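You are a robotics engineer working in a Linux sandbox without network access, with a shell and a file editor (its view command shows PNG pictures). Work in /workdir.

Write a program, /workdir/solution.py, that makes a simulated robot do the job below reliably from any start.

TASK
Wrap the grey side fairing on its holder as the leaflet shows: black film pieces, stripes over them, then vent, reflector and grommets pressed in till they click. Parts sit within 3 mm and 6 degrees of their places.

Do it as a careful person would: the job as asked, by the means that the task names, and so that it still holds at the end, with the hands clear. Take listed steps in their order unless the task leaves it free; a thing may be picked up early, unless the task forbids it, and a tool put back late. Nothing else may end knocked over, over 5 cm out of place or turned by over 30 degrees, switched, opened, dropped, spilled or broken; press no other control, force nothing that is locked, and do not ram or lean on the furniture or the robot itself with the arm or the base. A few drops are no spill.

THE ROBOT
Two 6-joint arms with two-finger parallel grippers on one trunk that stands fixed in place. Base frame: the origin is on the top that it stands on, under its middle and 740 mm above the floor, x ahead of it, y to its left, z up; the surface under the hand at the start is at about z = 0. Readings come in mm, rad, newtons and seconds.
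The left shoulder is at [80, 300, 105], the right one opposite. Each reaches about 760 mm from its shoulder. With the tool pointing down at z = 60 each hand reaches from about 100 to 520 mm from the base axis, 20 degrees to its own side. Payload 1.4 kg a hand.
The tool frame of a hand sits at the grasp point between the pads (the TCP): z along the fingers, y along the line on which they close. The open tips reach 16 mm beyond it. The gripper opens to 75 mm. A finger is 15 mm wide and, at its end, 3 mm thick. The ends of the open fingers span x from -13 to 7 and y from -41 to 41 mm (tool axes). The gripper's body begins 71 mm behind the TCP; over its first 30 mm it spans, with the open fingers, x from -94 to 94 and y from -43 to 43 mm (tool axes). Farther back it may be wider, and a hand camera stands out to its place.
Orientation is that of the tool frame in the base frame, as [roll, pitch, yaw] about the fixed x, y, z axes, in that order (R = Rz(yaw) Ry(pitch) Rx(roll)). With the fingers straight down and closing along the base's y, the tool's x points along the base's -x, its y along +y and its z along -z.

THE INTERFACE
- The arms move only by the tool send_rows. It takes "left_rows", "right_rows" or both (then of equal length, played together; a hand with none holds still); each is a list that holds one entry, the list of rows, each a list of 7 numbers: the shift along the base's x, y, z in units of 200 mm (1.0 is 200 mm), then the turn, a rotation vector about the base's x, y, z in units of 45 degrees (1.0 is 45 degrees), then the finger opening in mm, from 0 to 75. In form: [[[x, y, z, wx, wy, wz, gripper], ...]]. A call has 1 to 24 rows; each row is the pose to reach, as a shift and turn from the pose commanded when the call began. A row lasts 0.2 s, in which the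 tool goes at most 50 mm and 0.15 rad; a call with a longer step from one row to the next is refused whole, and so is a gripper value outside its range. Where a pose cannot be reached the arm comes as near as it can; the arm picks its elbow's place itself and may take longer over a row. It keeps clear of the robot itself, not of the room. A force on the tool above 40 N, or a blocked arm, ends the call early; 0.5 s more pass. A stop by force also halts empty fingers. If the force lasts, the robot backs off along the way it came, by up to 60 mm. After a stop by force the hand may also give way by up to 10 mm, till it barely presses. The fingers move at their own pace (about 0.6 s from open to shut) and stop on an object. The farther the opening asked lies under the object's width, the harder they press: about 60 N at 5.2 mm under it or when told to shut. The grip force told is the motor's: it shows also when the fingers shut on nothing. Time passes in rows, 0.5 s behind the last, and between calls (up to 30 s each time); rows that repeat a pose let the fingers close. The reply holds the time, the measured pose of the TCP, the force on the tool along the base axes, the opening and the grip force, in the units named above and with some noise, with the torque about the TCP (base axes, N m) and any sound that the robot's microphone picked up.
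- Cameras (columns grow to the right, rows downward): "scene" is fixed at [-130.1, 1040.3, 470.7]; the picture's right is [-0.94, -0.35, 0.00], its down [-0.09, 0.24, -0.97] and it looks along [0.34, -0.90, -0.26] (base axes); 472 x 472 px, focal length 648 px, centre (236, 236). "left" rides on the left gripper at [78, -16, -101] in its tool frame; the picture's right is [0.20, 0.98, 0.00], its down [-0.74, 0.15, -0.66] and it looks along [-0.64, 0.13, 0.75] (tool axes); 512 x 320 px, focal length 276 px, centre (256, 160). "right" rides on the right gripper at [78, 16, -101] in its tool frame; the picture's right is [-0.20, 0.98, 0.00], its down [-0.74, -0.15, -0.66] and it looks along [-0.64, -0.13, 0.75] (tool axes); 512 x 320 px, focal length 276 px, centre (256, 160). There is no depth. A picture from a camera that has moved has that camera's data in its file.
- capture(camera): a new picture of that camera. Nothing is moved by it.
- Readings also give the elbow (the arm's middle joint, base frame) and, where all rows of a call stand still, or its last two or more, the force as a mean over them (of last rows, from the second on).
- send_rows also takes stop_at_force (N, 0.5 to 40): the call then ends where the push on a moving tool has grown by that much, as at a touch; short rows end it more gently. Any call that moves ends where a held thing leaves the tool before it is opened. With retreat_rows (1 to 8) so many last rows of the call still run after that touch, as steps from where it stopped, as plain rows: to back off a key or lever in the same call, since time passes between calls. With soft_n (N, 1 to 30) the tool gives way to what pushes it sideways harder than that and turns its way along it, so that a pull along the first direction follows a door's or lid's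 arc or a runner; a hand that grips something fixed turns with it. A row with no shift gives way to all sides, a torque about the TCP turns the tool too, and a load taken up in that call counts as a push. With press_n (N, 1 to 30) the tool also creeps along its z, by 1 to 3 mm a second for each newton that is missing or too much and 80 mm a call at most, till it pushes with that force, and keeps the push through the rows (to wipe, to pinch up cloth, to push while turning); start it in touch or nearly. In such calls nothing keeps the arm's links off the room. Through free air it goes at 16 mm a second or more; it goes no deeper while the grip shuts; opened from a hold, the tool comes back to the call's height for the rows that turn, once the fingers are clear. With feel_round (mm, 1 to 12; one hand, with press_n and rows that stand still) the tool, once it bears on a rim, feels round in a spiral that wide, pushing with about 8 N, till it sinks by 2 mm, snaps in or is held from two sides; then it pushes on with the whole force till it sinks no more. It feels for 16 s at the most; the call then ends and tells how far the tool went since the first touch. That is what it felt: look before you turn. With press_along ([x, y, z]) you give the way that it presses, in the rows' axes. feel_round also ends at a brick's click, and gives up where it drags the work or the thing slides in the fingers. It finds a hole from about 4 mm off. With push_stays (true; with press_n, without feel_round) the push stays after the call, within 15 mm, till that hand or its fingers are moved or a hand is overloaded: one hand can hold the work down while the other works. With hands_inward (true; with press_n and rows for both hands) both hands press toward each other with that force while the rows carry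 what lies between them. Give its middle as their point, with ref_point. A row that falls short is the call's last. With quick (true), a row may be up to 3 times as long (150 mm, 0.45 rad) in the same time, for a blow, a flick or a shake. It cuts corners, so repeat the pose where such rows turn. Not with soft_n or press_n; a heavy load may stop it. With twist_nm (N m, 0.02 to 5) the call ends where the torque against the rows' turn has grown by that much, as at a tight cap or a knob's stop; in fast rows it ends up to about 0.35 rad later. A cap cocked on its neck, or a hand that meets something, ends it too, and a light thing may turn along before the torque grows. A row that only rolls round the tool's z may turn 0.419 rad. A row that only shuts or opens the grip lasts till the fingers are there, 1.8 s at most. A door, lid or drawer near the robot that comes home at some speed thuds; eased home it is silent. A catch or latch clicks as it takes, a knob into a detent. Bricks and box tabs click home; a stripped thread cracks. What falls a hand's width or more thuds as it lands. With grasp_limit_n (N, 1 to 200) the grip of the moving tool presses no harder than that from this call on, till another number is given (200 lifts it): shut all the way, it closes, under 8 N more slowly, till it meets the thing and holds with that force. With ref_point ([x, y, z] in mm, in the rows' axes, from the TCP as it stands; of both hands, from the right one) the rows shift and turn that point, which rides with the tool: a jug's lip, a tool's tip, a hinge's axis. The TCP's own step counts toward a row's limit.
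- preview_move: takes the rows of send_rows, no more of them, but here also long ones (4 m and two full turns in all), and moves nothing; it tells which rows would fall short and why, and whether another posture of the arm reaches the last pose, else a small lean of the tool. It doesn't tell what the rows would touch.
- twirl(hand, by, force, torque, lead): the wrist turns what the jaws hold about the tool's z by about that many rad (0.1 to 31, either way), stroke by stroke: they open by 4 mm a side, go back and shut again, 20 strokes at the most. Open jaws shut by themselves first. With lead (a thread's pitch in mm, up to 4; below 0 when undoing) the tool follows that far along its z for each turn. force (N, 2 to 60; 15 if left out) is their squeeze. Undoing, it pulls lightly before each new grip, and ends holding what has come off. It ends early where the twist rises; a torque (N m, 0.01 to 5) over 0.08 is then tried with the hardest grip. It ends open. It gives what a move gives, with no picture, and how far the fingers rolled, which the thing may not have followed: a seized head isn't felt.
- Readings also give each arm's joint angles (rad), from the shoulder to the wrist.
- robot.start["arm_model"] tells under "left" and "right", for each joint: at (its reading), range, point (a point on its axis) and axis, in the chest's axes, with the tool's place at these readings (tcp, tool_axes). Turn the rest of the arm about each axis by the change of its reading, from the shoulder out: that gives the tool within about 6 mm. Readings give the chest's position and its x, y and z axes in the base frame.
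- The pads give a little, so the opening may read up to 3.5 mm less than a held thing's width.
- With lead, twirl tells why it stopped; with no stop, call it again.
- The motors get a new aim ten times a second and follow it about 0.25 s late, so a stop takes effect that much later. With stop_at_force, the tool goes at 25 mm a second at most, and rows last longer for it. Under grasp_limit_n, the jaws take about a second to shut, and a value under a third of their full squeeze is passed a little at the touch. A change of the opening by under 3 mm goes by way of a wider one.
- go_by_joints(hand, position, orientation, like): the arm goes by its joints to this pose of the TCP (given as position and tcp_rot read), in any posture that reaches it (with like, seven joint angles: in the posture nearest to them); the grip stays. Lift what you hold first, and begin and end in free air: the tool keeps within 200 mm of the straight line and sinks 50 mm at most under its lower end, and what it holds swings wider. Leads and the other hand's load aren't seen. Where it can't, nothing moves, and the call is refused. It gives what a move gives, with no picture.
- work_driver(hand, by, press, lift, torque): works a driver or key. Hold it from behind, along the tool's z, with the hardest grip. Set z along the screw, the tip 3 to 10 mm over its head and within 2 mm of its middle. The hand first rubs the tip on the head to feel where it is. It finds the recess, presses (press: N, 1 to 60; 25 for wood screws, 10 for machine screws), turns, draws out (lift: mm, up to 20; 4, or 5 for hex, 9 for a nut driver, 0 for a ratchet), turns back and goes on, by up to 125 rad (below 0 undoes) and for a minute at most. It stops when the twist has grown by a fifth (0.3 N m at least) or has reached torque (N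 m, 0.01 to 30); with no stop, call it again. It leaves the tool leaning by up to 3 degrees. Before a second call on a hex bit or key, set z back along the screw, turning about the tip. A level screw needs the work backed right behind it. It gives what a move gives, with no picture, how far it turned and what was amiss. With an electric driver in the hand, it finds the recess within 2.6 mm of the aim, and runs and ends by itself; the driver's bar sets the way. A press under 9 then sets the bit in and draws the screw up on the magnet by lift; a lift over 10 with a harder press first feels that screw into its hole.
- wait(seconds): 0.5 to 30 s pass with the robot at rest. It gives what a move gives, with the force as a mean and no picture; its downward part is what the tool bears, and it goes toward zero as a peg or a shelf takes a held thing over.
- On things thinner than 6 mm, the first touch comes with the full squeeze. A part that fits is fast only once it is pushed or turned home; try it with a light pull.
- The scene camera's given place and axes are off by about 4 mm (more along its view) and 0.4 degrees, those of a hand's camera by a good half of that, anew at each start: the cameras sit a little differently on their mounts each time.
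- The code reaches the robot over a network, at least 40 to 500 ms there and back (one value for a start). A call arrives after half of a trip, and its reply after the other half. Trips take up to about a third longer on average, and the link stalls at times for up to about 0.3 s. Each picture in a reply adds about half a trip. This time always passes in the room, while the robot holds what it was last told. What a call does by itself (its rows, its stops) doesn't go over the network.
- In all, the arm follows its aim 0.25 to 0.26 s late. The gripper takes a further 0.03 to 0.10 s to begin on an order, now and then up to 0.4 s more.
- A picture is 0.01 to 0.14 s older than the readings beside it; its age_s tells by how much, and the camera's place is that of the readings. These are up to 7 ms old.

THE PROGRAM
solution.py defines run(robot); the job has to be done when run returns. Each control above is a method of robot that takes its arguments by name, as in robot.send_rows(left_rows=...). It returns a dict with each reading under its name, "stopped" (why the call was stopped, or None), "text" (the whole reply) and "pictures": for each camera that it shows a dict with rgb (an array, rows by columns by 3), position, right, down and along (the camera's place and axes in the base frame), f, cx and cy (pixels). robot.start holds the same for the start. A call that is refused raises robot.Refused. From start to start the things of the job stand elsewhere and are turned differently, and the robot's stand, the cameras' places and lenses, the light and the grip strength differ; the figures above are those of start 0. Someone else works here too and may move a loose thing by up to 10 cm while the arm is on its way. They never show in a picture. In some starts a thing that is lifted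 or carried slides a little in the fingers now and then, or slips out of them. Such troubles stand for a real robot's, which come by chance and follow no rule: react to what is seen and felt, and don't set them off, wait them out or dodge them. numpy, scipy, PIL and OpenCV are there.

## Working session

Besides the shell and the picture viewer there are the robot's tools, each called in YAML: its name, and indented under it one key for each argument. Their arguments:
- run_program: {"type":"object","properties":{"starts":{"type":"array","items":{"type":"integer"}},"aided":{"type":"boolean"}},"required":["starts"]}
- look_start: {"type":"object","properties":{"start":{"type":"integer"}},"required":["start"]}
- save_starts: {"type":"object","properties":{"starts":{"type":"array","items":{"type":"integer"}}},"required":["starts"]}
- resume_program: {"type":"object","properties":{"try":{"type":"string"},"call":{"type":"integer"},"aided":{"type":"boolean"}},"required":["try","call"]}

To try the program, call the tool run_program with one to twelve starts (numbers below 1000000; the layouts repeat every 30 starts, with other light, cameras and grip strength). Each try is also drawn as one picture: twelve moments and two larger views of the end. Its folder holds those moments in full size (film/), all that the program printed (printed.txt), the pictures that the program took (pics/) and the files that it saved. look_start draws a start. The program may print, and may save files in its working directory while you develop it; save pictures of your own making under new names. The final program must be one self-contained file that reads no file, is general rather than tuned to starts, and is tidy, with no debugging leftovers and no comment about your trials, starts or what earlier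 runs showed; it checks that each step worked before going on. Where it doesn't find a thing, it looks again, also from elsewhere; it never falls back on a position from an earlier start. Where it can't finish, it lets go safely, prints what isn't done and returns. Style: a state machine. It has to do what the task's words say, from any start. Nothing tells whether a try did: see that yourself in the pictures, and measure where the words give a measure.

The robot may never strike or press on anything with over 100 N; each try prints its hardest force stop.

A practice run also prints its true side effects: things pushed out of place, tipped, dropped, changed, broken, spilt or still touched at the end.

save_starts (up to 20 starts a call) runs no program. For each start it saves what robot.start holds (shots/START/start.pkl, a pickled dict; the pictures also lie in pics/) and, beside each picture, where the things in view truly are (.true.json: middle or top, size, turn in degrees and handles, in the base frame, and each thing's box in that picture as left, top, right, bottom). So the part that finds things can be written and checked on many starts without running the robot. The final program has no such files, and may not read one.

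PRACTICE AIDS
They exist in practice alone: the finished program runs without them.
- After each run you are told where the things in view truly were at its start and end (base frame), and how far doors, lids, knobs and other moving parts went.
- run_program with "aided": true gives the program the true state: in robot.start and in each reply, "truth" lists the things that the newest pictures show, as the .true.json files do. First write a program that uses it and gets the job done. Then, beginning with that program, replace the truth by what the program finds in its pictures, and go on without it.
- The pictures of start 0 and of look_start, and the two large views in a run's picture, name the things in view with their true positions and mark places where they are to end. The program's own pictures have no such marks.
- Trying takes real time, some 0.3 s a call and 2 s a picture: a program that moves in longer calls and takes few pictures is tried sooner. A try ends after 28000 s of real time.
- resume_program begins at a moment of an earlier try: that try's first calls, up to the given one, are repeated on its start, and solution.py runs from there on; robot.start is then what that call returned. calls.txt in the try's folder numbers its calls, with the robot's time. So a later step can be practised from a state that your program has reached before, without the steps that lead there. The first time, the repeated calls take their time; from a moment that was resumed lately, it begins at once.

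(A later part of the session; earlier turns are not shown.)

```bash
cd /workdir && cat src/i_part.py
```

```text
# ---------------------------------------------------------------------------- pressing parts in

# At the pick and at the hole, the hand first stops this far off and takes a picture.
STAND_OFF = 28
# A round peg feels for its hole so many times, at these places round where it was seen.
PROBES = 20
OFFSETS = np.c_[(*grid(*[np.arange(-5, 5.1, 0.5)] * 2), np.zeros(441))]
# How far the hand can lean over the bench, towards its camera and away from it.
LEANS = deg([-47, 35])
# How often a part may be put down and taken again, and what speaks against each time.
RELAYS, RELAY_COST = 7, 14

# A way to take a part. grasp is the tool's pose in the part's frame, turned about the peg by heading and
# leaning from it by lean. The hand comes to the part rolled sideways; the part rights itself in the pads.
Pick = collections.namedtuple('Pick', 'cost arm grasp roll opening heading lean')
# Where to bring a part that is held so: to the pose goal, which is a seat if the hole is named.
Way = collections.namedtuple('Way', 'cost pick goal hole')


def nose_down(along, height, pitch=deg(11)):
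    """The vent's pose, from its seat, with the narrow end dipped into the slot."""
    nose = -28 * X
    return shift(nose + vec(along, 0, height)) @ turn(Y, -pitch) @ shift(-nose)


class Search:
    """Looks over the bench, patch by patch, and keeps the blobs that may be parts."""

    def __init__(self, cell):
        self.cell, self.blobs = cell, []
        x, y = grid(np.arange(130, 620, 20), np.arange(-700, 440, 20))
        self.spots = np.c_[x, y, np.full(len(x), 21)]
        self.unseen, self.bare = np.ones(len(x), bool), np.zeros(len(x), bool)

    def arms_for(self, point):
        return sorted(self.cell.arms.values(), key=lambda arm: norm(shoulder(arm.hand) - point))

    def look(self, points, distance, toward, level=21):
        """A picture of the points, with everything blanked out that stands above that level; or None."""
        for arm in self.arms_for(points.mean(0)):
            self.cell.park(arm.other)
            view = arm.look_at(points, distance, toward)
            if view is not None:
                view.cover([apply(block @ film.on_liner, film.outline)
                            for hand, block in self.cell.blocks.items() for film in self.cell.films_on(hand)], 7)
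                return self.cell.bench.blank_out(view, level)
        return None

    def expect(self, part, point):
        """Takes the part to be at the point, and the bench round it as not seen."""
        self.unseen |= norm(self.spots - point) < 130
        self.blobs = [blob for blob in self.blobs if norm(blob[0] - point) > 25] + [(point, part, -1)]

    def scan(self, around, slant):
        """Looks at the best patch that is still unseen."""
        bench = self.cell.bench
        possible = (bench.distance(self.spots, VAGUE) > 0) & (apply(inv(self.cell.fairing), self.spots)[:, 0] < 450)
        self.unseen &= possible
        spots = self.spots[self.unseen]
        if not len(spots):
            return
        near = norm(spots[:, None] - spots) < 110
        best = np.argmax(np.sqrt(near.sum(1)) / (norm(spots - around) + 120))
        view = self.look(spots[near[best]], 290, vec((spots[best, 0] - 250) / 800, slant, -1))
        self.unseen &= norm(self.spots - spots[best]) > 35
        if view is None:
            return
        floor = self.spots - 15 * Z
        sight = floor - view.eye
        seen = (view.shows(floor, 12) & ~bench.hides(floor, view.eye, VAGUE)
                & (norm(sight) < 440) & (unit(sight)[:, 2] < -0.6))
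        self.unseen &= ~seen
        _, warm, _ = view.colours(view.project(floor[seen]))
        self.bare[seen] = (warm > 0.3) & (warm < 0.62)
        for blob in spot_parts(view):
            if norm(self.spots[possible] - blob[0]).min() < 25:
                twins = [b for b in self.blobs if norm(b[0] - blob[0]) < 18 and b[1] is blob[1]]
                self.blobs = [b for b in self.blobs if norm(b[0] - blob[0]) >= 18 or b[1] is not blob[1]]
                self.blobs.append(min(twins + [blob], key=lambda b: b[2]))

    def examine(self, part, point):
        """The kind and pose of what lies near the point and is shaped like the part, from three close-ups."""
        level = max(point[2] + 3, 21)
        rim = corners((-1, -1, 0), (1, 1, 0))[::2] * 0.8 * part.radius + (*point[:2], level + 1)
        points = np.vstack([rim, point, point])
        outward = unit((point - shoulder(self.arms_for(point)[0].hand)) * (1, 1, 0))
        views = []
        for slant, aside in ((0.75, -50), (0.1, 0), (0.75, 50)):
            toward = slant * apply(turn(Z, deg(aside)), outward) - Z
            views.append(self.look(points, 160, toward, level) or self.look(points, 250, toward, level))
        views = [view for view in views if view is not None]
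        matches = [(*recognise(views, kind, point), kind) for kind in PARTS if views and kind.round == part.round]
        _, pose, kind = max([(0, None, None), *matches], key=lambda match: match[0])
        return kind, pose

    def find(self, part, around):
        """The pose of a loose part of this kind. The search spreads out from a point."""
        for slant in (0, 0.35, -0.35):
            examined, missed = [], []
            while True:
                thorough = not self.unseen.any()
                likely = [k for k, (point, kind, doubt) in enumerate(self.blobs)
                          if kind.round == part.round and all(norm(point - other) > 15 for other in examined)
                          and (thorough or (doubt < 0.55 and (kind is part or any(norm(point - m) < 125 for m in missed))))]
                if likely:
                    point = self.blobs.pop(min(likely, key=lambda k: self.blobs[k][2] + (self.blobs[k][1] is not part)))[0]
                    examined.append(point)
                    kind, pose = self.examine(part, point)
                    if kind is not None:
                        self.blobs = [b for b in self.blobs if norm(b[0] - place(pose)) > kind.radius]
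                        if kind is part:
                            return pose
                        self.blobs.append((point, kind, 0))
                    elif not thorough and len(missed) < 2:
                        self.unseen |= norm(self.spots - point) < 110
                        around = point
                        missed.append(point)
                elif thorough:
                    break
                else:
                    self.scan(around, slant)
            self.unseen[:] = True
        raise Hopeless(f'no loose {part.name} is to be seen')

    def free_spots(self):
        """Places on the bench where a part can be put down."""
        floor = self.spots * (1, 1, 0)
        taken = ~self.bare | (self.cell.bench.distance(self.spots - 15 * Z, VAGUE + ('bench',)) < 10)
        for point, _, _ in self.blobs:
            taken |= norm(self.spots - point) < 25
        return floor[(norm(floor[:, None] - floor[taken]) > 30).all(1)]

    def find_room(self):
        """Looks round till enough such places are known."""
        while self.unseen.any() and len(self.free_spots()) < 25:
            self.scan(place(self.cell.fairing) - 100 * X, 0)

    def crowded(self, points):
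        """Which of the points are low over a patch of the bench that is not known to be bare."""
        low = points[..., 2] < 48
        low[low] = norm((points[low][:, None] - self.spots[~self.bare])[..., :2]).min(1, initial=99) < 35
        return low


class Planner:
    """Chooses arm, grasp and goal for a part that lies in some pose, and has been put down so many times.

    It keeps away from the shunned tool poses, in which something has gone wrong.
    """

    def __init__(self, cell, part, pose, relays=0, shunned=()):
        self.cell, self.part, self.pose, self.relays, self.shunned = cell, part, pose, relays, shunned
        self.upright = pose[2, 2] > np.cos(deg(14))

    def grasps(self, heading, lean, along=0):
        height = np.where(self.part.round | (abs(np.sin(heading)) < 0.5), self.part.grip_at, 1)
        middle = np.multiply.outer(along, X) + np.multiply.outer(height, Z)
        return shift(middle) @ turn(Z, heading) @ turn(Y, lean + np.pi) @ shift(2.8 * Z)

    def cost_of(self, arm, tools, opening, way_off):
        """What speaks against these tool poses, and against the way to them; inf if they are not possible."""
        downward = np.arccos(np.clip(-tools[:, 2, 2], -1, 1))
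        costs = np.where(downward < deg(48.5), (downward / deg(30)) ** 2 + np.maximum(tools[:, 2, 0], 0), np.inf)
        for poses in (tools, way_off):
            fine = np.isfinite(costs)
            costs[fine] += arm.strain(poses[fine], opening, ('clutter',), brushing=9)
        fine = np.isfinite(costs)
        costs[fine] += 3 * self.cell.search.crowded(apply(tools[fine], HAND_ENDS)).any(-1)
        for tool in self.shunned:
            costs += 5 * (norm(place(tools) - place(tool)) < 60) * (norm(rotvec(tools @ inv(tool))) < deg(35))
        return costs

    def hidden(self, arm, tools):
        """How much of the part the camera cannot see as the hand stands off from these tool poses."""
        points = apply(self.pose, corners(self.part.low * (1, 1, 0), self.part.high))
        eyes = place(tools @ shift(-STAND_OFF * Z) @ arm.mount)
        return self.cell.bench.hides(points, eyes[..., None, :], VAGUE + ('bench', 'board', 'holder')).mean(-1)

    def picks(self, arm):
        """The best way to take the part with each different hold on it."""
        part, upright = self.part, self.upright
        heading, lean, along, roll, slack = grid(
            deg(range(0, 360, 10 if part.round else 90)), deg(range(-40, 41, 10) if upright else range(-180, 180, 5)),
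            [0, -16, 16] if upright and not part.round else [0], deg([0, -6, 6, -12, 12] if upright else [0]), (15, 8))
        along = along * (abs(np.sin(heading)) < 0.5)
        grasps = self.grasps(heading, lean, along)
        tools = self.pose @ grasps @ turn(X, roll)
        openings = np.minimum(part.width(grasps) + slack, WIDE).round()
        costs = (12 * (self.pose @ grasps)[:, 2, 1] ** 2 + abs(along) / 5 + abs(roll) / deg(3) + 2 * (slack < 15)
                 + 5 * self.hidden(arm, tools))
        for opening in np.unique(openings):
            same = openings == opening
            costs[same] += self.cost_of(arm, tools[same], opening, tools[same] @ shift(-STAND_OFF * Z))
        order = np.argsort(costs)
        best = order[np.unique(np.c_[lean, along, heading * (not part.round)][order], axis=0, return_index=True)[1]]
        return [Pick(costs[k], arm, grasps[k], roll[k], openings[k], heading[k], lean[k])
                for k in best if np.isfinite(costs[k])]

    def ways_in(self, pick):
        """The best way to bring the part, held so, to each of its free holes."""
        part, fairing = self.part, self.cell.fairing
        if abs(pick.lean) > deg(41) or not (part.round or abs(np.sin(pick.heading)) < 0.5):
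            return
        spins = turn(Z, deg(np.arange(0, 360 if part.round else 1, 15)))
        for hole, at in part.places.items():
            if hole not in self.cell.done:
                goals = fairing @ shift(at) @ spins
                tools = goals @ shift(2 * Z) @ pick.grasp
                entries = tools if part.round else goals @ nose_down(25, 0) @ pick.grasp
                inward = unit((place(fairing) - place(tools)) * (1, 1, 0))
                costs = (self.cost_of(pick.arm, tools, part.width(pick.grasp) + 8, shift((STAND_OFF + 5) * Z) @ tools)
                         + pick.arm.strain(entries, part.width(pick.grasp), ('clutter',), brushing=6)
                         + 0.4 * (tools[:, :3, 0] * inward).sum(1) + max(-pick.lean / deg(10) - 1, 0))
                yield Way(pick.cost + costs.min(), pick, goals[costs.argmin()], hole)

    def righted(self, lean):
        """The most upright of its rests that the part can be put down to from such a hold, and its tilt then."""
        least = abs(lean - np.clip(lean, *LEANS))
        rest = int(np.argmax(least < self.part.rests[:, 1]))
        return rest, np.sign(lean) * max(least, self.part.rests[rest, 0])

    def resting(self, places, tilt, heading):
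        """The part's poses on these places of the bench, tilted as by a hand that holds it with that heading."""
        attitude = turn(Y, -tilt) @ turn(Z, -heading)
        return places @ shift(-apply(attitude, self.part.points)[:, 2].min() * Z) @ attitude

    def onward(self, places, tilt, heading):
        """What speaks against taking the part anew from each of these places, where it rests so."""
        poses, costs = self.resting(places, tilt, heading), []
        for arm, flip, slant in itertools.product(self.cell.arms.values(), (1, -1), deg([-42, -20, 0, 33])):
            way_round, lean = (heading if tilt else 0) + np.pi * (flip < 0), flip * tilt + slant
            grasp = self.grasps(way_round, lean)
            ways = self.ways_in(Pick(0, arm, grasp, 0, 0, way_round, lean))
            tools, opening = poses @ grasp, min(self.part.width(grasp) + 15, WIDE)
            costs.append(min([RELAY_COST * (1 + self.righted(lean)[0]), *(way.cost for way in ways)])
                         + self.cost_of(arm, tools, opening, tools @ shift(-STAND_OFF * Z)))
        return np.min(costs, 0)

    def ways_down(self, picks):
        """The best way to put the part down from each hold: more upright if that can be, else better turned."""
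        part, spots = self.part, self.cell.search.free_spots()
        if not len(spots):
            return
        chosen = [np.argsort(norm(spots - wanted))[:40:5] for wanted in (place(self.pose), vec(240, 0, 0))]
        places = (shift(spots[np.unique(chosen)])[:, None] @ turn(Z, deg(np.arange(0, 360, 30)))).reshape(-1, 4, 4)
        onward = functools.lru_cache(None)(functools.partial(self.onward, places))
        present = np.argmin(abs(part.rests[:, 0] - np.arccos(np.clip(self.pose[2, 2], -1, 1))))
        for pick in picks:
            rest, tilt = self.righted(pick.lean)
            settled = np.sign(tilt) * part.rests[rest, 0]
            goals = self.resting(places, tilt, pick.heading)
            tools = goals @ pick.grasp
            costs = (self.cost_of(pick.arm, tools, pick.opening, shift(STAND_OFF * Z) @ tools)
                     + onward(settled, 0 if part.round else pick.heading) + 15 * abs(tilt - settled)
                     + 4 * self.relays * (rest >= present) + norm(place(goals) - place(self.pose)) / 300)
            yield Way(pick.cost + RELAY_COST + costs.min(), pick, goals[costs.argmin()], None)

    def best(self):
        """The best way. A part that lies on its side, or that must change hands, is put down first."""
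        picks = [pick for arm in self.cell.arms.values() for pick in self.picks(arm)]
        ways = [way for pick in picks for way in self.ways_in(pick)]
        if picks and all(way.cost > min(pick.cost for pick in picks) + RELAY_COST for way in ways):
            ways += self.ways_down(picks)
        ways = [way for way in ways if np.isfinite(way.cost)]
        if not ways:
            raise Trouble(f'neither arm can take the {self.part.name} where it lies')
        return min(ways, key=lambda way: way.cost)


class PartWork:
    """The states that take one part from the bench to its hole. Each returns the next state."""

    def __init__(self, cell, part):
        self.cell, self.part, self.name = cell, part, part.name
        self.pose = self.pick = self.arm = self.grasp = self.goal = self.hole = self.seat = self.last_seen = None
        self.relays, self.touches, self.made_out, self.shunned = 0, 0, False, []

    def recovery(self, state):
        """The state to go on with after trouble in that state."""
        if self.arm is not None:
            self.shunned.append(self.arm.tool)
        return self.put_back if self.holds() else self.look_again

    def give_up(self, state):
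        if self.holds():
            self.put_back()
            self.set_down()

    def begin(self):
        if self.relays > RELAYS:
            raise Hopeless(f'the {self.name} cannot be brought to its hole')
        search = self.cell.search
        search.find_room()
        self.pose = search.find(self.part, place(self.cell.fairing) if self.last_seen is None else self.last_seen)
        self.pose[2, 3] -= min(apply(self.pose, self.part.points)[:, 2].min() + 2, 0)
        self.last_seen = apply(self.pose, self.part.middle)
        return self.approach

    def look_again(self):
        if self.last_seen is not None:
            self.cell.search.expect(self.part, self.last_seen)
        return self.begin

    @property
    def planner(self):
        return Planner(self.cell, self.part, self.pose, self.relays, self.shunned)

    def plan(self):
        _, self.pick, self.goal, self.hole = self.planner.best()
        self.arm, self.grasp, self.seat = self.pick.arm, self.pick.grasp, inv(self.cell.fairing) @ self.goal

    # Taking the part.

    @property
    def taking(self):
        """The tool's pose as it takes the part."""
        return self.pose @ self.pick.grasp @ turn(X, self.pick.roll)

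    def close_in(self, distance, within, pace):
        """Goes to that distance from the part, and corrects by what the camera shows from there."""
        arm, off = self.arm, shift(-distance * Z)
        for _ in range(3):
            arm.glide(self.taking @ off, pace=pace, rest=3)
            view = self.cell.bench.blank_out(arm.snap(), apply(self.pose, self.part.middle)[2] + 3)
            if view.shows(apply(self.pose, self.part.points)).mean() < 0.3:
                break
            pose, _ = locate_part(view, self.part, self.pose, vec(3, 3, 1.7) * (1 + distance / 100))
            if pose is None:
                raise Trouble(f'the {self.name} is no longer where it was')
            self.pose = pose
            if (abs(place(inv(self.taking @ off) @ arm.tool)) < within).all():
                break

    def approach(self):
        """Brings the open fingers over the part, and makes sure where it is."""
        self.plan()
        arm = self.arm
        self.cell.park(arm.other)
        above = shift(np.outer((18, 9, 0), Z)) @ self.taking @ shift(-STAND_OFF * Z)
        arm.travel(above[np.argmax(joint_room(arm.solve(above)) > 0.015)], self.pick.opening)
        self.close_in(STAND_OFF, (5, 4, 6), 12)
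        return self.take

    def in_hand(self, view):
        """Sees how the part sits in the fingers; tells whether it was made out."""
        spread = vec(2, 2, 2) if self.part.round else vec(6, 6, 2.5)
        pose, fitted = locate_part(view, self.part, view.tool @ inv(self.grasp), spread)
        if fitted or (pose is not None and not self.part.round):
            self.grasp = inv(pose) @ view.tool
        return fitted

    def holds(self):
        return self.arm is not None and self.arm.grip == SHUT and self.arm.opening > 8

    def insist_on_hold(self):
        if not self.holds():
            raise Trouble(f'the {self.name} is not in the fingers')

    def take(self):
        arm = self.arm
        arm.glide(self.taking @ shift(-16 * Z), pace=6)
        self.close_in(0, (2, 1.2, 1.6), 5)
        self.grasp = self.pick.grasp @ shift(place(inv(self.taking) @ arm.tool) * (1, 0, 1))
        arm.set_grip(SHUT, grasp_limit_n=30)
        ups = shift(np.outer((10, 5, 0), Z)) @ self.taking @ shift(-np.outer((0, STAND_OFF, STAND_OFF), Z))
        arm.glide(*ups[joint_room(arm.solve(ups)) > 0][:2], pace=8, rest=3)
        self.insist_on_hold()
        self.made_out, self.touches = self.in_hand(arm.snap()), 0
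        return self.set_down if self.hole is None else self.bring

    def carry(self):
        """Brings the part to a pose over the goal."""
        arm = self.arm
        overs = shift(np.outer((STAND_OFF + 5, 24, 16), Z)) @ self.goal @ self.grasp
        with arm.carrying(apply(inv(self.grasp), corners(self.part.low, self.part.high))):
            arm.travel(overs[np.argmax(joint_room(arm.solve(overs)) > 0.015)], pace=25, rest=3)
        self.insist_on_hold()

    def let_go(self, opening):
        arm = self.arm
        arm.push(0 * Z)
        arm.set_grip(opening, grasp_limit_n=200)
        arm.glide(arm.tool @ shift(-14 * Z), shift(14 * Z) @ arm.tool @ shift(-14 * Z), pace=8)

    def put_back(self):
        """Chooses where to put down a part that does not go in, so as to take it afresh."""
        ways = self.planner.ways_down([self.pick._replace(grasp=self.grasp)])
        self.goal, self.hole = next((way.goal for way in ways if np.isfinite(way.cost)), self.pose), None
        return self.set_down

    def set_down(self):
        self.carry()
        self.last_seen, self.relays = apply(self.goal, self.part.middle), self.relays + 1
        self.arm.glide(shift(-4 * Z) @ self.goal @ self.grasp, pace=4, rest=2, in_air=False)
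        self.let_go(self.pick.opening)
        return self.look_again

    # Putting it in.

    def sight(self):
        """Sees where the seat is and how the part sits in the fingers; tells whether the part was made out."""
        cell, view = self.cell, self.arm.snap()
        fairing = self.goal @ inv(self.seat)
        fit = Fit([view.without([apply(view.tool @ inv(self.grasp), self.part.points)], 5)],
                  lambda v, pose: fairing_edges(v, pose, cell.done), fairing,
                  (2, 2, 1.2, 0.003, 0.003, 0.006), (7, 5, 3, 2))
        if fit.found >= 20 and fit.share > 0.5:
            fairing = fit.pose
        self.goal = fairing @ self.seat
        return self.in_hand(view.without([apply(fairing, points) for points in dark_things(cell.done)], 2))

    def bring(self):
        """Brings the part over its hole."""
        self.carry()
        self.last_seen = apply(self.goal, self.part.middle)
        if not self.sight() and not self.made_out and self.relays < 2:
            raise Trouble(f'the {self.name} sits askew in the fingers')
        return self.touch

    def held_pose(self):
        """Where the part is, from its seat."""
        return inv(self.goal) @ self.arm.tool @ inv(self.grasp)

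    @property
    def run_up(self):
        """From where the hand comes before it goes down, so that the play in its joints is always the same."""
        return 5 * unit(np.cross(Z, place(self.goal) - shoulder(self.arm.hand)))

    def move_part(self, poses):
        """Lifts the part clear and moves it through these poses, counted from its seat, a row for each."""
        rising = shift(max(self.part.depth + 3 - place(self.held_pose())[2], 0) * Z) @ self.arm.tool
        tools = self.goal @ poses @ self.grasp
        self.arm.play(self.arm.solve(np.array([rising, rising, *[shift(self.run_up) @ tools[0]] * 2, *tools])),
                      in_air=False)
        self.insist_on_hold()
        return place(self.held_pose())

    def touch(self):
        """Sets the peg down beside its hole. That tells how far from the camera the part is."""
        arm, part = self.arm, self.part
        if self.touches == 2:
            raise Trouble(f'the {self.name} does not find its hole')
        beside = self.grasp[:3, :2] @ (0 if part.round else 8, (-1) ** self.touches * 5.5) * (1, 1, 0)
        self.touches, arm.heard = self.touches + 1, ''
        over = self.goal @ shift(beside + (part.depth + 6) * Z) @ self.grasp
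        arm.glide(shift(max(place(over)[2] - place(arm.tool)[2], 0) * Z) @ arm.tool, shift(self.run_up) @ over, over,
                  pace=6, rest=2)
        arm.glide(shift(-13 * Z) @ over, pace=3, rest=2, in_air=False)
        self.insist_on_hold()
        self.sight()
        pose = self.held_pose()
        ray = unit(place(pose) - apply(inv(self.goal), place(arm.camera(arm.q))))
        doubt = 9 * ray * ray[2] + 0.7 * Z
        height = np.clip(apply(pose, part.points)[:, 2].min(), -7, 7)
        self.grasp = inv(self.goal @ shift(-height * doubt / doubt[2]) @ pose) @ arm.tool
        return self.probe if part.round else self.slide

    def probe(self):
        """Feels for the hole with a round peg, each time where it is now most likely to be."""
        part = self.part
        heights = np.r_[part.depth + 3, part.depth + 3, np.arange(part.depth + 3, -1, -3), -1, -1]
        stops, wanted, drift = place(self.held_pose())[None], np.zeros(3), np.zeros(3)
        for _ in range(PROBES):
            stop = self.move_part(shift(wanted - drift + np.outer(heights, Z)))
            if stop[2] < np.median(stops[:, 2]) - 1.8 or self.clicked():
                return self.push_home
            stops, drift = np.vstack([stops, stop]), drift + 0.4 * (stop - wanted) * (1, 1, 0)
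            near = np.exp(-0.5 * norm(OFFSETS[:, None] - stops * (1, 1, 0)) ** 2)
            likely = (1 + (norm(OFFSETS) / (2 + 2 * self.touches)) ** 2) ** -4
            wanted = OFFSETS[np.argmax(likely * (1 - 0.85 * near).prod(1))]
        return self.touch

    def slide(self):
        """Dips the vent's narrow end in where the slot is wide, slides it along, and lowers the other end."""
        way = [nose_down(0, 12, 0), nose_down(25, 12), nose_down(25, 12), nose_down(25, -2), nose_down(25, -2),
               nose_down(-9, -2), nose_down(-9, -2), nose_down(-8, -4, 0), nose_down(0, -4, 0), nose_down(0, -4, 0)]
        poses = np.concatenate([between(a, b, np.arange(1, rows + 1) / rows)
                                for a, b, rows in zip(way, way[1:], (4, 2, 4, 1, 8, 1, 5, 2, 2))])
        for aside in (0, 2, -2):
            if self.move_part(shift(aside * Y) @ poses)[2] < 2.5 or self.clicked():
                return self.push_home
        return self.touch

    def clicked(self):
        return self.arm.heard.rfind('snap') > self.arm.heard.rfind('pop')

    def push_home(self):
        """Pushes the part in as far as the fingers let it, and lets go."""
        if not self.clicked():
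            self.arm.push(-0.5 * self.part.bears * Z)
        self.let_go(self.part.width(self.grasp) + 8)
        return self.check if self.clicked() else self.press

    def press(self):
        """Presses on the part with the shut fingertips, harder and harder, until it clicks."""
        arm, part = self.arm, self.part
        spots = part.high * Z + np.outer([0] if part.round else [0, -16, 16], X)
        tools = arm.fingertips_on(apply(self.goal, spots), Z)
        if tools is None:
            raise Trouble(f'the {self.name} cannot be pressed')
        arm.travel(shift(22 * Z) @ tools[0], SHUT)
        for most, tool in itertools.product((0.6, 1), tools):
            arm.glide(shift(7 * Z) @ tool, pace=6, rest=2)
            arm.settle(shift(7 * Z) @ tool, 1, 2)
            arm.glide(shift(-2 * Z) @ tool, pace=3, rest=1, in_air=False)
            for force in np.linspace(0.4, 1, 3) * most * part.bears:
                if not self.clicked():
                    arm.push(-force * Z)
            arm.push(0 * Z)
            arm.glide(shift(9 * Z) @ tool, pace=6)
            if self.clicked():
                break
        arm.glide(shift(16 * Z) @ arm.tool, pace=10)
        return self.check

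    def check(self):
        """With the hand clear of it, the part has to have clicked in and not come out again."""
        if not self.clicked():
            raise Trouble(f'the {self.name} does not click')
        cell, part = self.cell, self.part
        cell.bench.solids[self.hole] = Solid.box(part.low, part.high).at(cell.fairing @ self.seat)
        cell.done[self.hole] = self.seat
```

```bash
cd /workdir && cat src/e_robot.py src/j_job.py
```

```text
# --------------------------------------------------------------------------------- the robot

SHUT, AJAR, WIDE = 0, 8, 75
# Solids that only stand for things that may be there.
VAGUE = ('unknown', 'clutter')
DEAD_BAND = deg(0.2)
STIFFNESS = vec(80, 80, 80, 10, 10, 10)
# How far an arm's errors may go: joint zeros, joint sag per N m, and shift and tilt of base and camera.
ERROR_SPREAD = np.r_[deg([1.5, 2, 3, 3, 3, 4]), deg([0.001, 0.3, 0.4, 1, 1.5, 1]),
                     6, 6, 4, deg([0.6, 0.8, 0.001]), 0.01, 0.01, 0.01, deg([0.25] * 3)]


class Trouble(Exception):
    """A step did not work."""


class Hopeless(Trouble):
    """A step did not work, and trying it again is of no use."""


def camera_pose(picture):
    return frame(vec(*picture['position']), vec(*picture['right']), vec(*picture['along']))


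def hovering(tool, normal):
    """From where the fingertips come down on a surface, and where they go afterwards."""
    return shift(9 * normal) @ tool @ shift(-15 * Z)


def first_that(costs, works, limit=600):
    """Index of the cheapest candidate for which works(indices) is true, or None."""
    order = np.argsort(costs)[:limit]
    order = order[np.isfinite(costs[order])]
    for begin in range(0, len(order), 24):
        batch = order[begin:begin + 24]
        good = works(batch)
        if good.any():
            return batch[good.argmax()]
    return None


def shortest_way(stops, free):
    """Some of the stops, from the first to the second, such that free(a, b) holds for each leg; or None."""
    costs = norm(stops[:, None] - stops) ** 2
    checked = functools.lru_cache(None)(lambda a, b: free(stops[a], stops[b]))
    for _ in range(150):
        following = dijkstra(costs, indices=1, return_predecessors=True)[1]
        if following[0] < 0:
            break
        chain = [0]
        while chain[-1] != 1:
            chain.append(following[chain[-1]])
        blocked = [(a, b) for a, b in zip(chain, chain[1:]) if not checked(a, b)]
        for a, b in blocked:
            costs[a, b] = costs[b, a] = np.inf
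        if not blocked:
            way = [0]
            while way[-1] != 1:
                way.append(next(b for b in chain[::-1] if checked(way[-1], b)))
            return stops[way]
    return None


def gap(centres, radii, others, other_radii):
    """The least distance between two sets of balls, with some allowance."""
    squares = ((centres ** 2).sum(-1)[..., None] + (others ** 2).sum(-1)[..., None, :]
               - 2 * centres @ np.swapaxes(others, -1, -2))
    return (np.sqrt(np.maximum(squares, 0)) - radii[:, None] - other_radii).min((-1, -2)) - 5


class Arm:
    """One arm. Joint angles q are always the motors' readings; tool poses are the true ones."""

    def __init__(self, robot, hand, bench):
        self.robot, self.hand, self.bench = robot, hand, bench
        self.errors = np.zeros(len(ERROR_SPREAD))
        self.other = None
        self.load, self.claim, self.heard = np.zeros((0, 4)), [], ''
        self.take_in(robot.start)
        self.aim, self.grip = self.tcp, self.opening
        picture = robot.start['pictures'][hand]
        self.told_mount = self.mount = TIP_TO_TCP @ inv(self.tcp) @ camera_pose(picture)
        self.focal, self.wood = picture['f'], WOOD * np.median(picture['rgb'])
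        self.random = np.random.default_rng(0)

    def take_in(self, reply):
        self.reply = reply
        self.tcp = shift(reply[self.hand + '_position'])
        self.tcp[:3, :3] = Rotation.from_euler('xyz', reply[self.hand + '_tcp_rot']).as_matrix()
        self.q = joints_for(self.hand, self.tcp @ inv(TIP_TO_TCP))
        self.opening = reply[self.hand + '_opening']
        self.force = vec(*reply[self.hand + '_ft_force'])

    # Where the arm truly is.

    def _bend(self, q, errors):
        return errors[..., :6] + errors[..., 6:12] * gravity_torques(self.hand, q)

    def _base(self, errors):
        foot = shift(shoulder(self.hand) * (1, 1, 0))
        return foot @ nudge(errors[..., 12:18]) @ inv(foot)

    def links(self, q, errors=None):
        errors = self.errors if errors is None else errors
        base = self._base(errors)
        return [base @ link for link in link_poses(self.hand, q + self._bend(q, errors))]

    def camera(self, q, errors=None):
        errors = self.errors if errors is None else errors
        return self.links(q, errors)[-1] @ nudge(errors[..., 18:]) @ self.mount

    @property
    def tool(self):
        return self.links(self.q)[-1]

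    def solve(self, tool):
        q = bent = joints_for(self.hand, inv(self._base(self.errors)) @ tool)
        for _ in range(3):
            q = bent - self._bend(q, self.errors)
        return q

    # What is in the way.

    def balls(self, q, opening, shape=gripper_balls):
        """Centres and radii of balls that cover the arm, the gripper and what it holds."""
        links = self.links(q)
        hand = np.vstack([shape(self.hand, opening), self.load])
        centres = [apply(links[int(link)], centre)[..., None, :]
                   for link, centre in zip(ARM_BALLS[:, 0], ARM_BALLS[:, 1:4])]
        return np.concatenate(centres + [apply(links[-1], hand[:, :3])], -2), np.r_[ARM_BALLS[:, 4], hand[:, 3]]

    def room(self, q, opening=None, touching=(), alone=False):
        """How far the arm stays from everything but the named things, for each row of q."""
        opening = self.grip if opening is None else opening
        centres, radii = self.balls(q, opening)
        room = (self.bench.distance(centres, touching) - radii)[:, 1:].min(-1)
        centres, radii = self.balls(q, opening, gripper_bulk)
        hand = centres[:, WRIST_BALL:], radii[WRIST_BALL:]
        room = np.minimum(room, gap(*hand, centres[:, :3], radii[:3]))
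        room = np.minimum(room, gap(*hand, shoulder(self.hand) + FOOT_BALLS[:, :3], FOOT_BALLS[:, 3]))
        if not alone:
            others, sizes = self.other.balls(np.vstack([self.other.q, *self.other.claim]), self.other.opening,
                                             gripper_bulk)
            room = np.minimum(room, gap(centres, radii, others.reshape(-1, 3), np.tile(sizes, len(others))))
        return np.where(joint_room(q) > 0.012, room, -np.inf)

    def choose(self, tools, costs, margin, opening=None, touching=()):
        """The cheapest of these tool poses that is in reach and free, or None."""
        q = self.solve(tools)
        slack = joint_room(q)
        costs = np.where(slack > 0.04, costs + np.maximum(0.2 - slack, 0) * 5, np.inf)
        best = first_that(costs, lambda i: self.room(q[i], opening, touching) > margin)
        return None if best is None else tools[best]

    def strain(self, tools, opening, touching=(), brushing=1.5):
        """What speaks against each tool pose when the other arm is away; inf if it is not possible."""
        q = self.solve(tools)
        slack, room = joint_room(q), np.full(len(q), -np.inf)
        fine = slack > 0.02
        if fine.any():
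            room[fine] = self.room(q[fine], opening, touching, alone=True)
        tight = 12 * np.maximum(0.15 - slack, 0) + np.maximum(4 - room, 0) / 3 + 4 * np.maximum(1 - room, 0)
        return np.where(room > -brushing, tight, np.inf)

    def route(self, goal, opening):
        """Joint angles along a free way to the goal."""
        def leg(a, b):
            return a + spaced(a, b, 0.06)[:, None] * (b - a)

        def free(a, b):
            q = leg(a, b)
            from_ends = np.minimum(norm(q - self.q), norm(q - goal))
            return (self.room(q, opening) > np.minimum(least + 3.3 * margin * from_ends, margin)).all()

        ends = self.room(np.array([self.q, goal]), opening)
        least = min(ends[np.isfinite(ends)], default=0) - 1
        for margin in (12, 9, 5):
            if free(self.q, goal):
                return leg(self.q, goal)
            stops = self.q + self.random.uniform(-0.3, 1.3, (900, 1)).clip(0, 1) * (goal - self.q)
            stops += self.random.normal(0, 1, stops.shape) * self.random.uniform(0.04, 0.55, (len(stops), 1))
            way = shortest_way(np.vstack([self.q, goal, stops[self.room(stops, opening) > margin + 2]]), free)
            if way is not None:
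                return np.vstack([leg(a, b) for a, b in zip(way, way[1:])])
        raise Trouble(f'the {self.hand} arm finds no free way')

    # Moving.

    def send(self, tcps, grip, gradually=False, **options):
        """Plays TCP poses as the motors count them; tells whether all of them were played."""
        rows = []
        for a, b in zip([self.aim, *tcps], tcps):
            length = max(norm(place(b) - place(a)) / 48, norm(rotvec(b @ inv(a))) / 0.145)
            rows.extend(between(a, b, spaced([0], [length], 1)))
        grips = np.linspace(self.grip if gradually else grip, grip, len(rows) + 1)[1:].clip(SHUT, WIDE)
        for begin in range(0, len(rows), 24):
            part = np.array(rows[begin:begin + 24])
            steps = np.c_[(place(part) - place(self.aim)) / 200, rotvec(part @ inv(self.aim)) / deg(45),
                          grips[begin:begin + 24]]
            reply = self.robot.send_rows(**{self.hand + '_rows': [steps.tolist()]}, **options)
            self.take_in(reply)
            self.other.take_in(reply)
            self.aim, self.grip = part[-1], steps[-1, 6]
            self.heard += str(reply.get('heard', ''))
            if reply['stopped'] or 'out of reach' in reply['text']:
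                self.aim = self.tcp
                return False
        return True

    def play(self, path, grip=None, in_air=True, **options):
        """Goes through these joint angles, a row for each, leading each joint by its dead band."""
        if joint_room(path).min() < -0.1:
            raise Trouble(f'a pose is out of reach of the {self.hand} arm')
        lead, previous = self._lead()
        rows = []
        for q in np.clip(path, JOINT_LOW, JOINT_HIGH):
            lead, previous = np.clip(lead + 3 * (q - previous), -DEAD_BAND, DEAD_BAND), q
            rows.append(q + lead)
        tcps = link_poses(self.hand, np.array(rows))[-1] @ TIP_TO_TCP
        done = self.send(tcps, self.grip if grip is None else grip, **options)
        if done and in_air:
            reached = link_poses(self.hand, self.q + lead)[-1] @ TIP_TO_TCP
            self.aim = between(self.aim, reached, 0.5 if norm(place(reached) - place(self.aim)) < 6 else 1.0)
        return done

    def _lead(self):
        """How far the command leads the joints now, and where it means them to be."""
        command = joints_for(self.hand, self.aim @ inv(TIP_TO_TCP))
        lead = np.clip(command - self.q, -DEAD_BAND, DEAD_BAND)
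        return lead, command - lead

    def follow(self, path, pace=40, rest=0, **options):
        """Goes through these joint angles at pace mm a row, and rests for some rows."""
        path = np.vstack([self._lead()[1], path])
        tcps = link_poses(self.hand, path)[-1] @ TIP_TO_TCP
        steps = np.maximum(norm(np.diff(place(tcps), axis=0)) / pace,
                           norm(rotvec(tcps[1:] @ inv(tcps[:-1]))) / min(0.12, pace / 200))
        clock = np.r_[0, np.cumsum(steps + 1e-6)]
        ticks = np.r_[spaced([0], clock[-1:], 1), np.ones(rest)] * clock[-1]
        return self.play(np.stack([np.interp(ticks, clock, angles) for angles in path.T], 1), **options)

    def glide(self, *tools, **options):
        """Goes in straight lines through the tool poses."""
        return self.follow(self.solve(line_through([self.tool, *tools])), **options)

    def travel(self, tool, grip=None, **options):
        """Goes to the tool pose by a free way."""
        widest = max(self.opening, self.grip if grip is None else grip)
        if not self.follow(self.route(self.solve(tool), widest), grip=grip, **options):
            raise Trouble(f'the {self.hand} arm was stopped on its way')

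    def settle(self, tool, within, tries=4):
        """Corrects the tool's place until it is that near to the pose."""
        for _ in range(tries):
            if norm(place(self.tool) - place(tool)) < within:
                break
            self.glide(tool, pace=5, rest=2)

    def set_grip(self, grip, **options):
        """Opens or shuts the fingers; a stop halts them, so they are then told again."""
        for _ in range(3):
            if self.send([self.aim] * 2, grip, **options):
                break

    @contextlib.contextmanager
    def carrying(self, points, radius=0):
        """Counts balls round these points of the tool's frame as a part of the arm."""
        self.load = np.c_[points, np.full(len(points), radius)]
        try:
            yield
        finally:
            self.load = np.zeros((0, 4))

    # Looking.

    def view_of(self, picture):
        rgb = picture['rgb'].astype(np.float32)
        wood = wood_colour(rgb)
        self.wood = self.wood if wood is None else wood
        q = joints_for(self.hand, camera_pose(picture) @ inv(self.told_mount))
        view = View(rgb, self.wood, self.focal, self.camera(q))
        view.q, view.tool, view.opening = q, self.links(q)[-1], self.opening
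        view.cover([apply(view.tool, p) for p in finger_pieces(self.opening) + [corners(*GRIPPER_BODY)]], 5)
        other = self.other
        view.cover([apply(other.tool, p) for p in finger_pieces(other.opening)], 5)
        centres, radii = other.balls(other.q, other.opening)
        ball = unit(corners(-np.ones(3), np.ones(3)))
        ball = 1.1 * np.vstack([ball, np.eye(3), -np.eye(3)])
        view.cover([c + r * ball for c, r in zip(centres, radii) if r > 10], 2)
        return view

    def snap(self):
        return self.view_of(self.robot.capture(camera=self.hand)['pictures'][self.hand])

    def hides(self, points, eyes):
        """Which points this arm hides from each of the eyes."""
        centres, radii = self.balls(self.q, self.opening)
        sight = (eyes[:, None] - points)[:, :, None]
        off = centres - points[:, None]
        along = np.clip((off * sight).sum(-1) / (sight ** 2).sum(-1), 0, 1)
        return (norm(off - along[..., None] * sight) < radii + 4).any(-1)

    def viewpoint(self, points, distance, toward, grip, wrist=(0, 0), stiffness=0.3):
        """A free tool pose from which the camera, looking about toward, sees the points best."""
        target = points.mean(0)
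        away, around = (a[7:] for a in grid(deg([0, 10, 20, 32, 45]), deg(np.arange(0, 360, 45))))
        axes = frame(np.zeros(3), vec(0.3, 0.9, 0.1), toward) @ turn(Z, around) @ turn(X, away)
        eyes = target - distance * axes[:, :3, 2]
        hidden = self.bench.hides(points, eyes[:, None], VAGUE) | self.other.hides(points, eyes)
        which, roll, scale, row = grid(np.flatnonzero(hidden.mean(1) < 0.5), deg(np.arange(0, 360, 15)),
                                       (1, 0.87, 0.75, 1.2), (65, 110))
        ray = frame(np.zeros(3), X, np.c_[0 * row, row - HEIGHT / 2, 0 * row + self.focal])
        eyes = target + scale[:, None] * (eyes[which] - target)
        cameras = shift(eyes) @ axes[which] @ turn(Z, roll) @ inv(ray)
        blank = View(np.zeros((1, 1, 3)), WOOD, self.focal, self.mount)
        blank.cover(finger_pieces(grip) + [corners(*GRIPPER_BODY)], 10)
        tools = cameras @ inv(self.mount)
        missed = (hidden[which] | ~blank.shows(apply(inv(tools), points), 20)).mean(1)
        q = joints_for(self.hand, tools)
        costs = (8 * missed + away[which] / deg(20) + 6 * abs(scale - 1)
                 + stiffness * (2 * abs(q[:, 4] - wrist[0]) + abs(q[:, 5] - wrist[1])))
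        return self.choose(tools, np.where(missed < 0.5, costs, np.inf), 12, grip)

    def look_at(self, points, distance, toward, grip=WIDE, **options):
        """Goes to such a viewpoint and takes a picture; None if there is none."""
        tool = self.viewpoint(points, distance, toward, grip, **options)
        if tool is None:
            return None
        self.travel(tool, grip, rest=2)
        return self.snap()

    # Pressing.

    def fingertips_on(self, points, normal):
        """Free tool poses that set the shut fingertips on these points of a surface, or None."""
        lean, around, roll = grid(deg([0, 15, 30, 45, 58, 68]), *[deg(np.arange(0, 360, 15))] * 2)
        attitude = frame(np.zeros(3), X, -normal) @ turn(Z, around) @ turn(Y, -lean) @ turn(Z, roll)
        tip, shaft = (apply(attitude, corners((x0, -y, z), (x1, y, z))) for z, x0, x1, _, y in FINGER[:2])
        bearing = np.exp(-tip @ normal / 0.5)
        attitude = shift(-np.einsum('nk,nkc->nc', bearing, tip) / bearing.sum(1)[:, None]) @ attitude
        outer = points[np.unique(np.r_[points[:, :2].argmin(0), points[:, :2].argmax(0)])]
        touching = shift(outer + 3 * normal)[:, None] @ attitude
        q = self.solve(np.concatenate([touching, hovering(touching, normal)]))
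        slack = joint_room(q).min(0)
        costs = lean / deg(15) + 5 * np.maximum(0.3 - slack, 0) + 0.15 * norm(q[0] - self.q)
        tip_first = (shaft @ normal).min(1) > (tip @ normal).min(1) + 5

        def works(chosen):
            room = self.room(q[:, chosen].reshape(-1, 6), SHUT, ('fairing', 'clutter'))
            return room.reshape(len(q), -1).min(0) > 5

        best = first_that(np.where((slack > 0.11) & tip_first, costs, np.inf), works, len(costs))
        return None if best is None else shift(points) @ attitude[best]

    def push(self, force, rows=3):
        """Pushes with this force on what the tool touches; with no force, just stops pushing."""
        return self.play(np.tile(self.q + self.give(self.q, force), (rows, 1)), in_air=False)

    def give(self, q, force):
        """How far the command must lie beyond the joint angles for the fingertips to exert the force."""
        links = self.links(q)
        levers = [np.cross(link[..., :3, :3] @ axis, place(links[-1]) - place(link))
                  for link, axis in zip(links, JOINT_AXES)]
        return np.stack(levers, -1).swapaxes(-1, -2) @ force / 1000 / STIFFNESS

    def pecks(self, tools, normal, force):
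        """For each tool pose on a surface, the joint angles of rows that press there and lift off again."""
        above, touching = (self.solve(shift(height * normal) @ tools) for height in (7, 1.5))
        pressing = [touching + self.give(touching, -share * force * normal) for share in (0.3, 1, 1)]
        return np.stack([above, touching, *pressing, touching, above], 1)

    def lag(self):
        """How far the fingertips are held back from where the command would bring them."""
        return place(self.links(self._lead()[1])[-1]) - place(self.tool)


class Bench:
    """What stands on the bench, as far as it is known."""

    def __init__(self):
        self.solids = {'bench': Solid([(0, 0, 1, 0)]), 'pole': Solid.box((-200, -60, 0), (55, 60, 900)),
                       'unknown': Solid([(0, 0, 1, 125)]), 'clutter': Solid([(0, 0, 1, 24)]),
                       'back': Solid([(-0.92, 0, 0.39, -480)])}

    def distance(self, points, but=()):
        return np.min([solid.distance(points) for name, solid in self.solids.items() if name not in but], 0)

    def hides(self, points, eye, but=()):
        return np.any([solid.hides(points, eye) for name, solid in self.solids.items() if name not in but], 0)

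    def blank_out(self, view, level):
        """Covers in the view what stands above the level, and the arms' feet."""
        pixels = np.dstack(np.meshgrid(np.arange(2, WIDTH, 4), np.arange(2, HEIGHT, 4)))
        hidden = self.hides(view.on_level(pixels, level), view.eye, VAGUE)
        view.covered |= cv2.dilate(np.kron(hidden, np.ones((4, 4))).astype(np.uint8), np.ones((5, 5)))
        view.cover([shoulder(hand) + corners((-45, -105, -105), (45, 105, -100)) for hand in SIDE], 3)
        return view

    def set_fairing(self, pose):
        """Enters the fairing and the fixtures round its holder."""
        for name, solid in (('fairing', FAIRING), ('holder', Solid.box((-148, -94, 0), (148, 94, 20))),
                            ('board', Solid.box((-156, 129, 0), (134, 185, 16))),
                            ('back', Solid([(0, -0.87, 0.5, -213)])),
                            ('rack', Solid.box((458, -75, 0), (600, 210, 20))),
                            ('panels', Solid([*Solid.box((472, -5, 0), (531, 155, 125)).planes, (0, -0.57, 0.82, 43)])),
                            ('sign', Solid.box((560, -62, 0), (580, 196, 80))),
                            ('rolls', Solid.box((250, 300, 0), (700, 500, 450)))):
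            self.solids[name] = solid.at(pose)

    def set_block(self, hand, pose):
        self.solids[hand + ' block'] = Solid.box((-84, -105, 0), (84, 105, 71)).at(pose)


class Calibration:
    """Finds the errors of both arms, and where the fairing is, from all fits to the fairing."""

    def __init__(self, arms):
        self.arms, self.sightings, self.fairing = arms, {arm: [] for arm in arms}, None

    def add(self, arm, view, fit):
        noise = np.diag(np.r_[[0.6] * 3, [deg(0.2)] * 3] ** 2)
        trust = np.linalg.cholesky(np.linalg.inv(np.linalg.inv(fit.info + 1e-4 * np.eye(6)) + noise)).T
        self.sightings[arm].append((view.q, inv(fit.pose) @ view.camera, trust))
        if self.fairing is None:
            self.fairing = frame(place(fit.pose) * (1, 1, 0), fit.pose[:3, 0], Z)
        for _ in range(3):
            self.improve()

    def improve(self):
        size = len(ERROR_SPREAD)
        spread = np.r_[ERROR_SPREAD, ERROR_SPREAD, 100, 100, 0.5]
        state = np.r_[self.arms[0].errors, self.arms[1].errors, 0, 0, 0] / spread
        normal, pull = np.eye(len(state)), -state
        for k, arm in enumerate(self.arms):
            if not self.sightings[arm]:
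                continue
            q, seen, trust = map(np.array, zip(*self.sightings[arm]))
            own = np.r_[k * size + np.arange(size), -3, -2, -1]
            trials = (state[own] + 1e-4 * np.eye(size + 4, size + 3, -1))[:, None] * spread[own]
            fairing = self.fairing @ self._slide(trials[..., size:])
            misses = step_of(seen @ inv(arm.camera(q, trials[..., :size])) @ fairing)
            misses = np.einsum('nij,tnj->tni', trust, misses)
            misses = (misses / np.sqrt(1 + norm(misses[0]) / 8)[:, None]).reshape(len(trials), -1)
            slopes = (misses[1:] - misses[0]) / 1e-4
            normal[np.ix_(own, own)] += slopes @ slopes.T
            pull[own] -= slopes @ misses[0]
        state = (state + np.linalg.solve(normal, pull)) * spread
        self.arms[0].errors, self.arms[1].errors = state[:size], state[size:-3]
        self.fairing = self.fairing @ self._slide(state[-3:])

    @staticmethod
    def _slide(step):
        return shift(step * (1, 1, 0)) @ turn(Z, step[..., 2])


# ----------------------------------------------------------------------------------- the job

TRIES = 5


class Job:
    """The state machine. A state is a method that returns the next state, or None when its work is done.

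    A state that fails raises Trouble. Its work then names the state to go on with, a few times.
    """

    def __init__(self, robot):
        self.cell, self.refused = Cell(robot), robot.Refused
        self.queue = ([Survey(self.cell)] + [FilmWork(self.cell, film) for film in FILMS]
                      + [PartWork(self.cell, part) for part in PARTS for _ in part.places])
        self.state, self.troubles = self.queue[0].begin, []

    def next_work(self):
        del self.queue[0]
        self.troubles = []
        return self.queue[0].begin if self.queue else self.finish

    def give_up(self):
        with contextlib.suppress(Trouble, self.refused):
            self.queue[0].give_up(self.troubles[-1])
        self.cell.faults += [f'the {work.name} is not done' for work in self.queue]
        return self.finish

    def finish(self):
        """Takes the hands clear, and tells how it went."""
        for arm in self.cell.arms.values():
            arm.claim = []
            with contextlib.suppress(Trouble, self.refused):
                self.cell.park(arm)
        print('Amiss: ' + '; '.join(self.cell.faults) if self.cell.faults else 'The fairing is wrapped and fitted.')
        return self.end

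    def end(self):
        """The last state."""

    def step(self):
        try:
            self.state = self.state() or self.next_work
        except (Trouble, self.refused) as trouble:
            print(f'Trouble: {trouble}')
            self.troubles.append(self.state)
            hopeless = isinstance(trouble, Hopeless) or len(self.troubles) >= TRIES
            self.state = self.give_up if hopeless else self.queue[0].recovery(self.state)

    def run(self):
        while self.state != self.end:
            self.step()


def run(robot):
    Job(robot).run()
```

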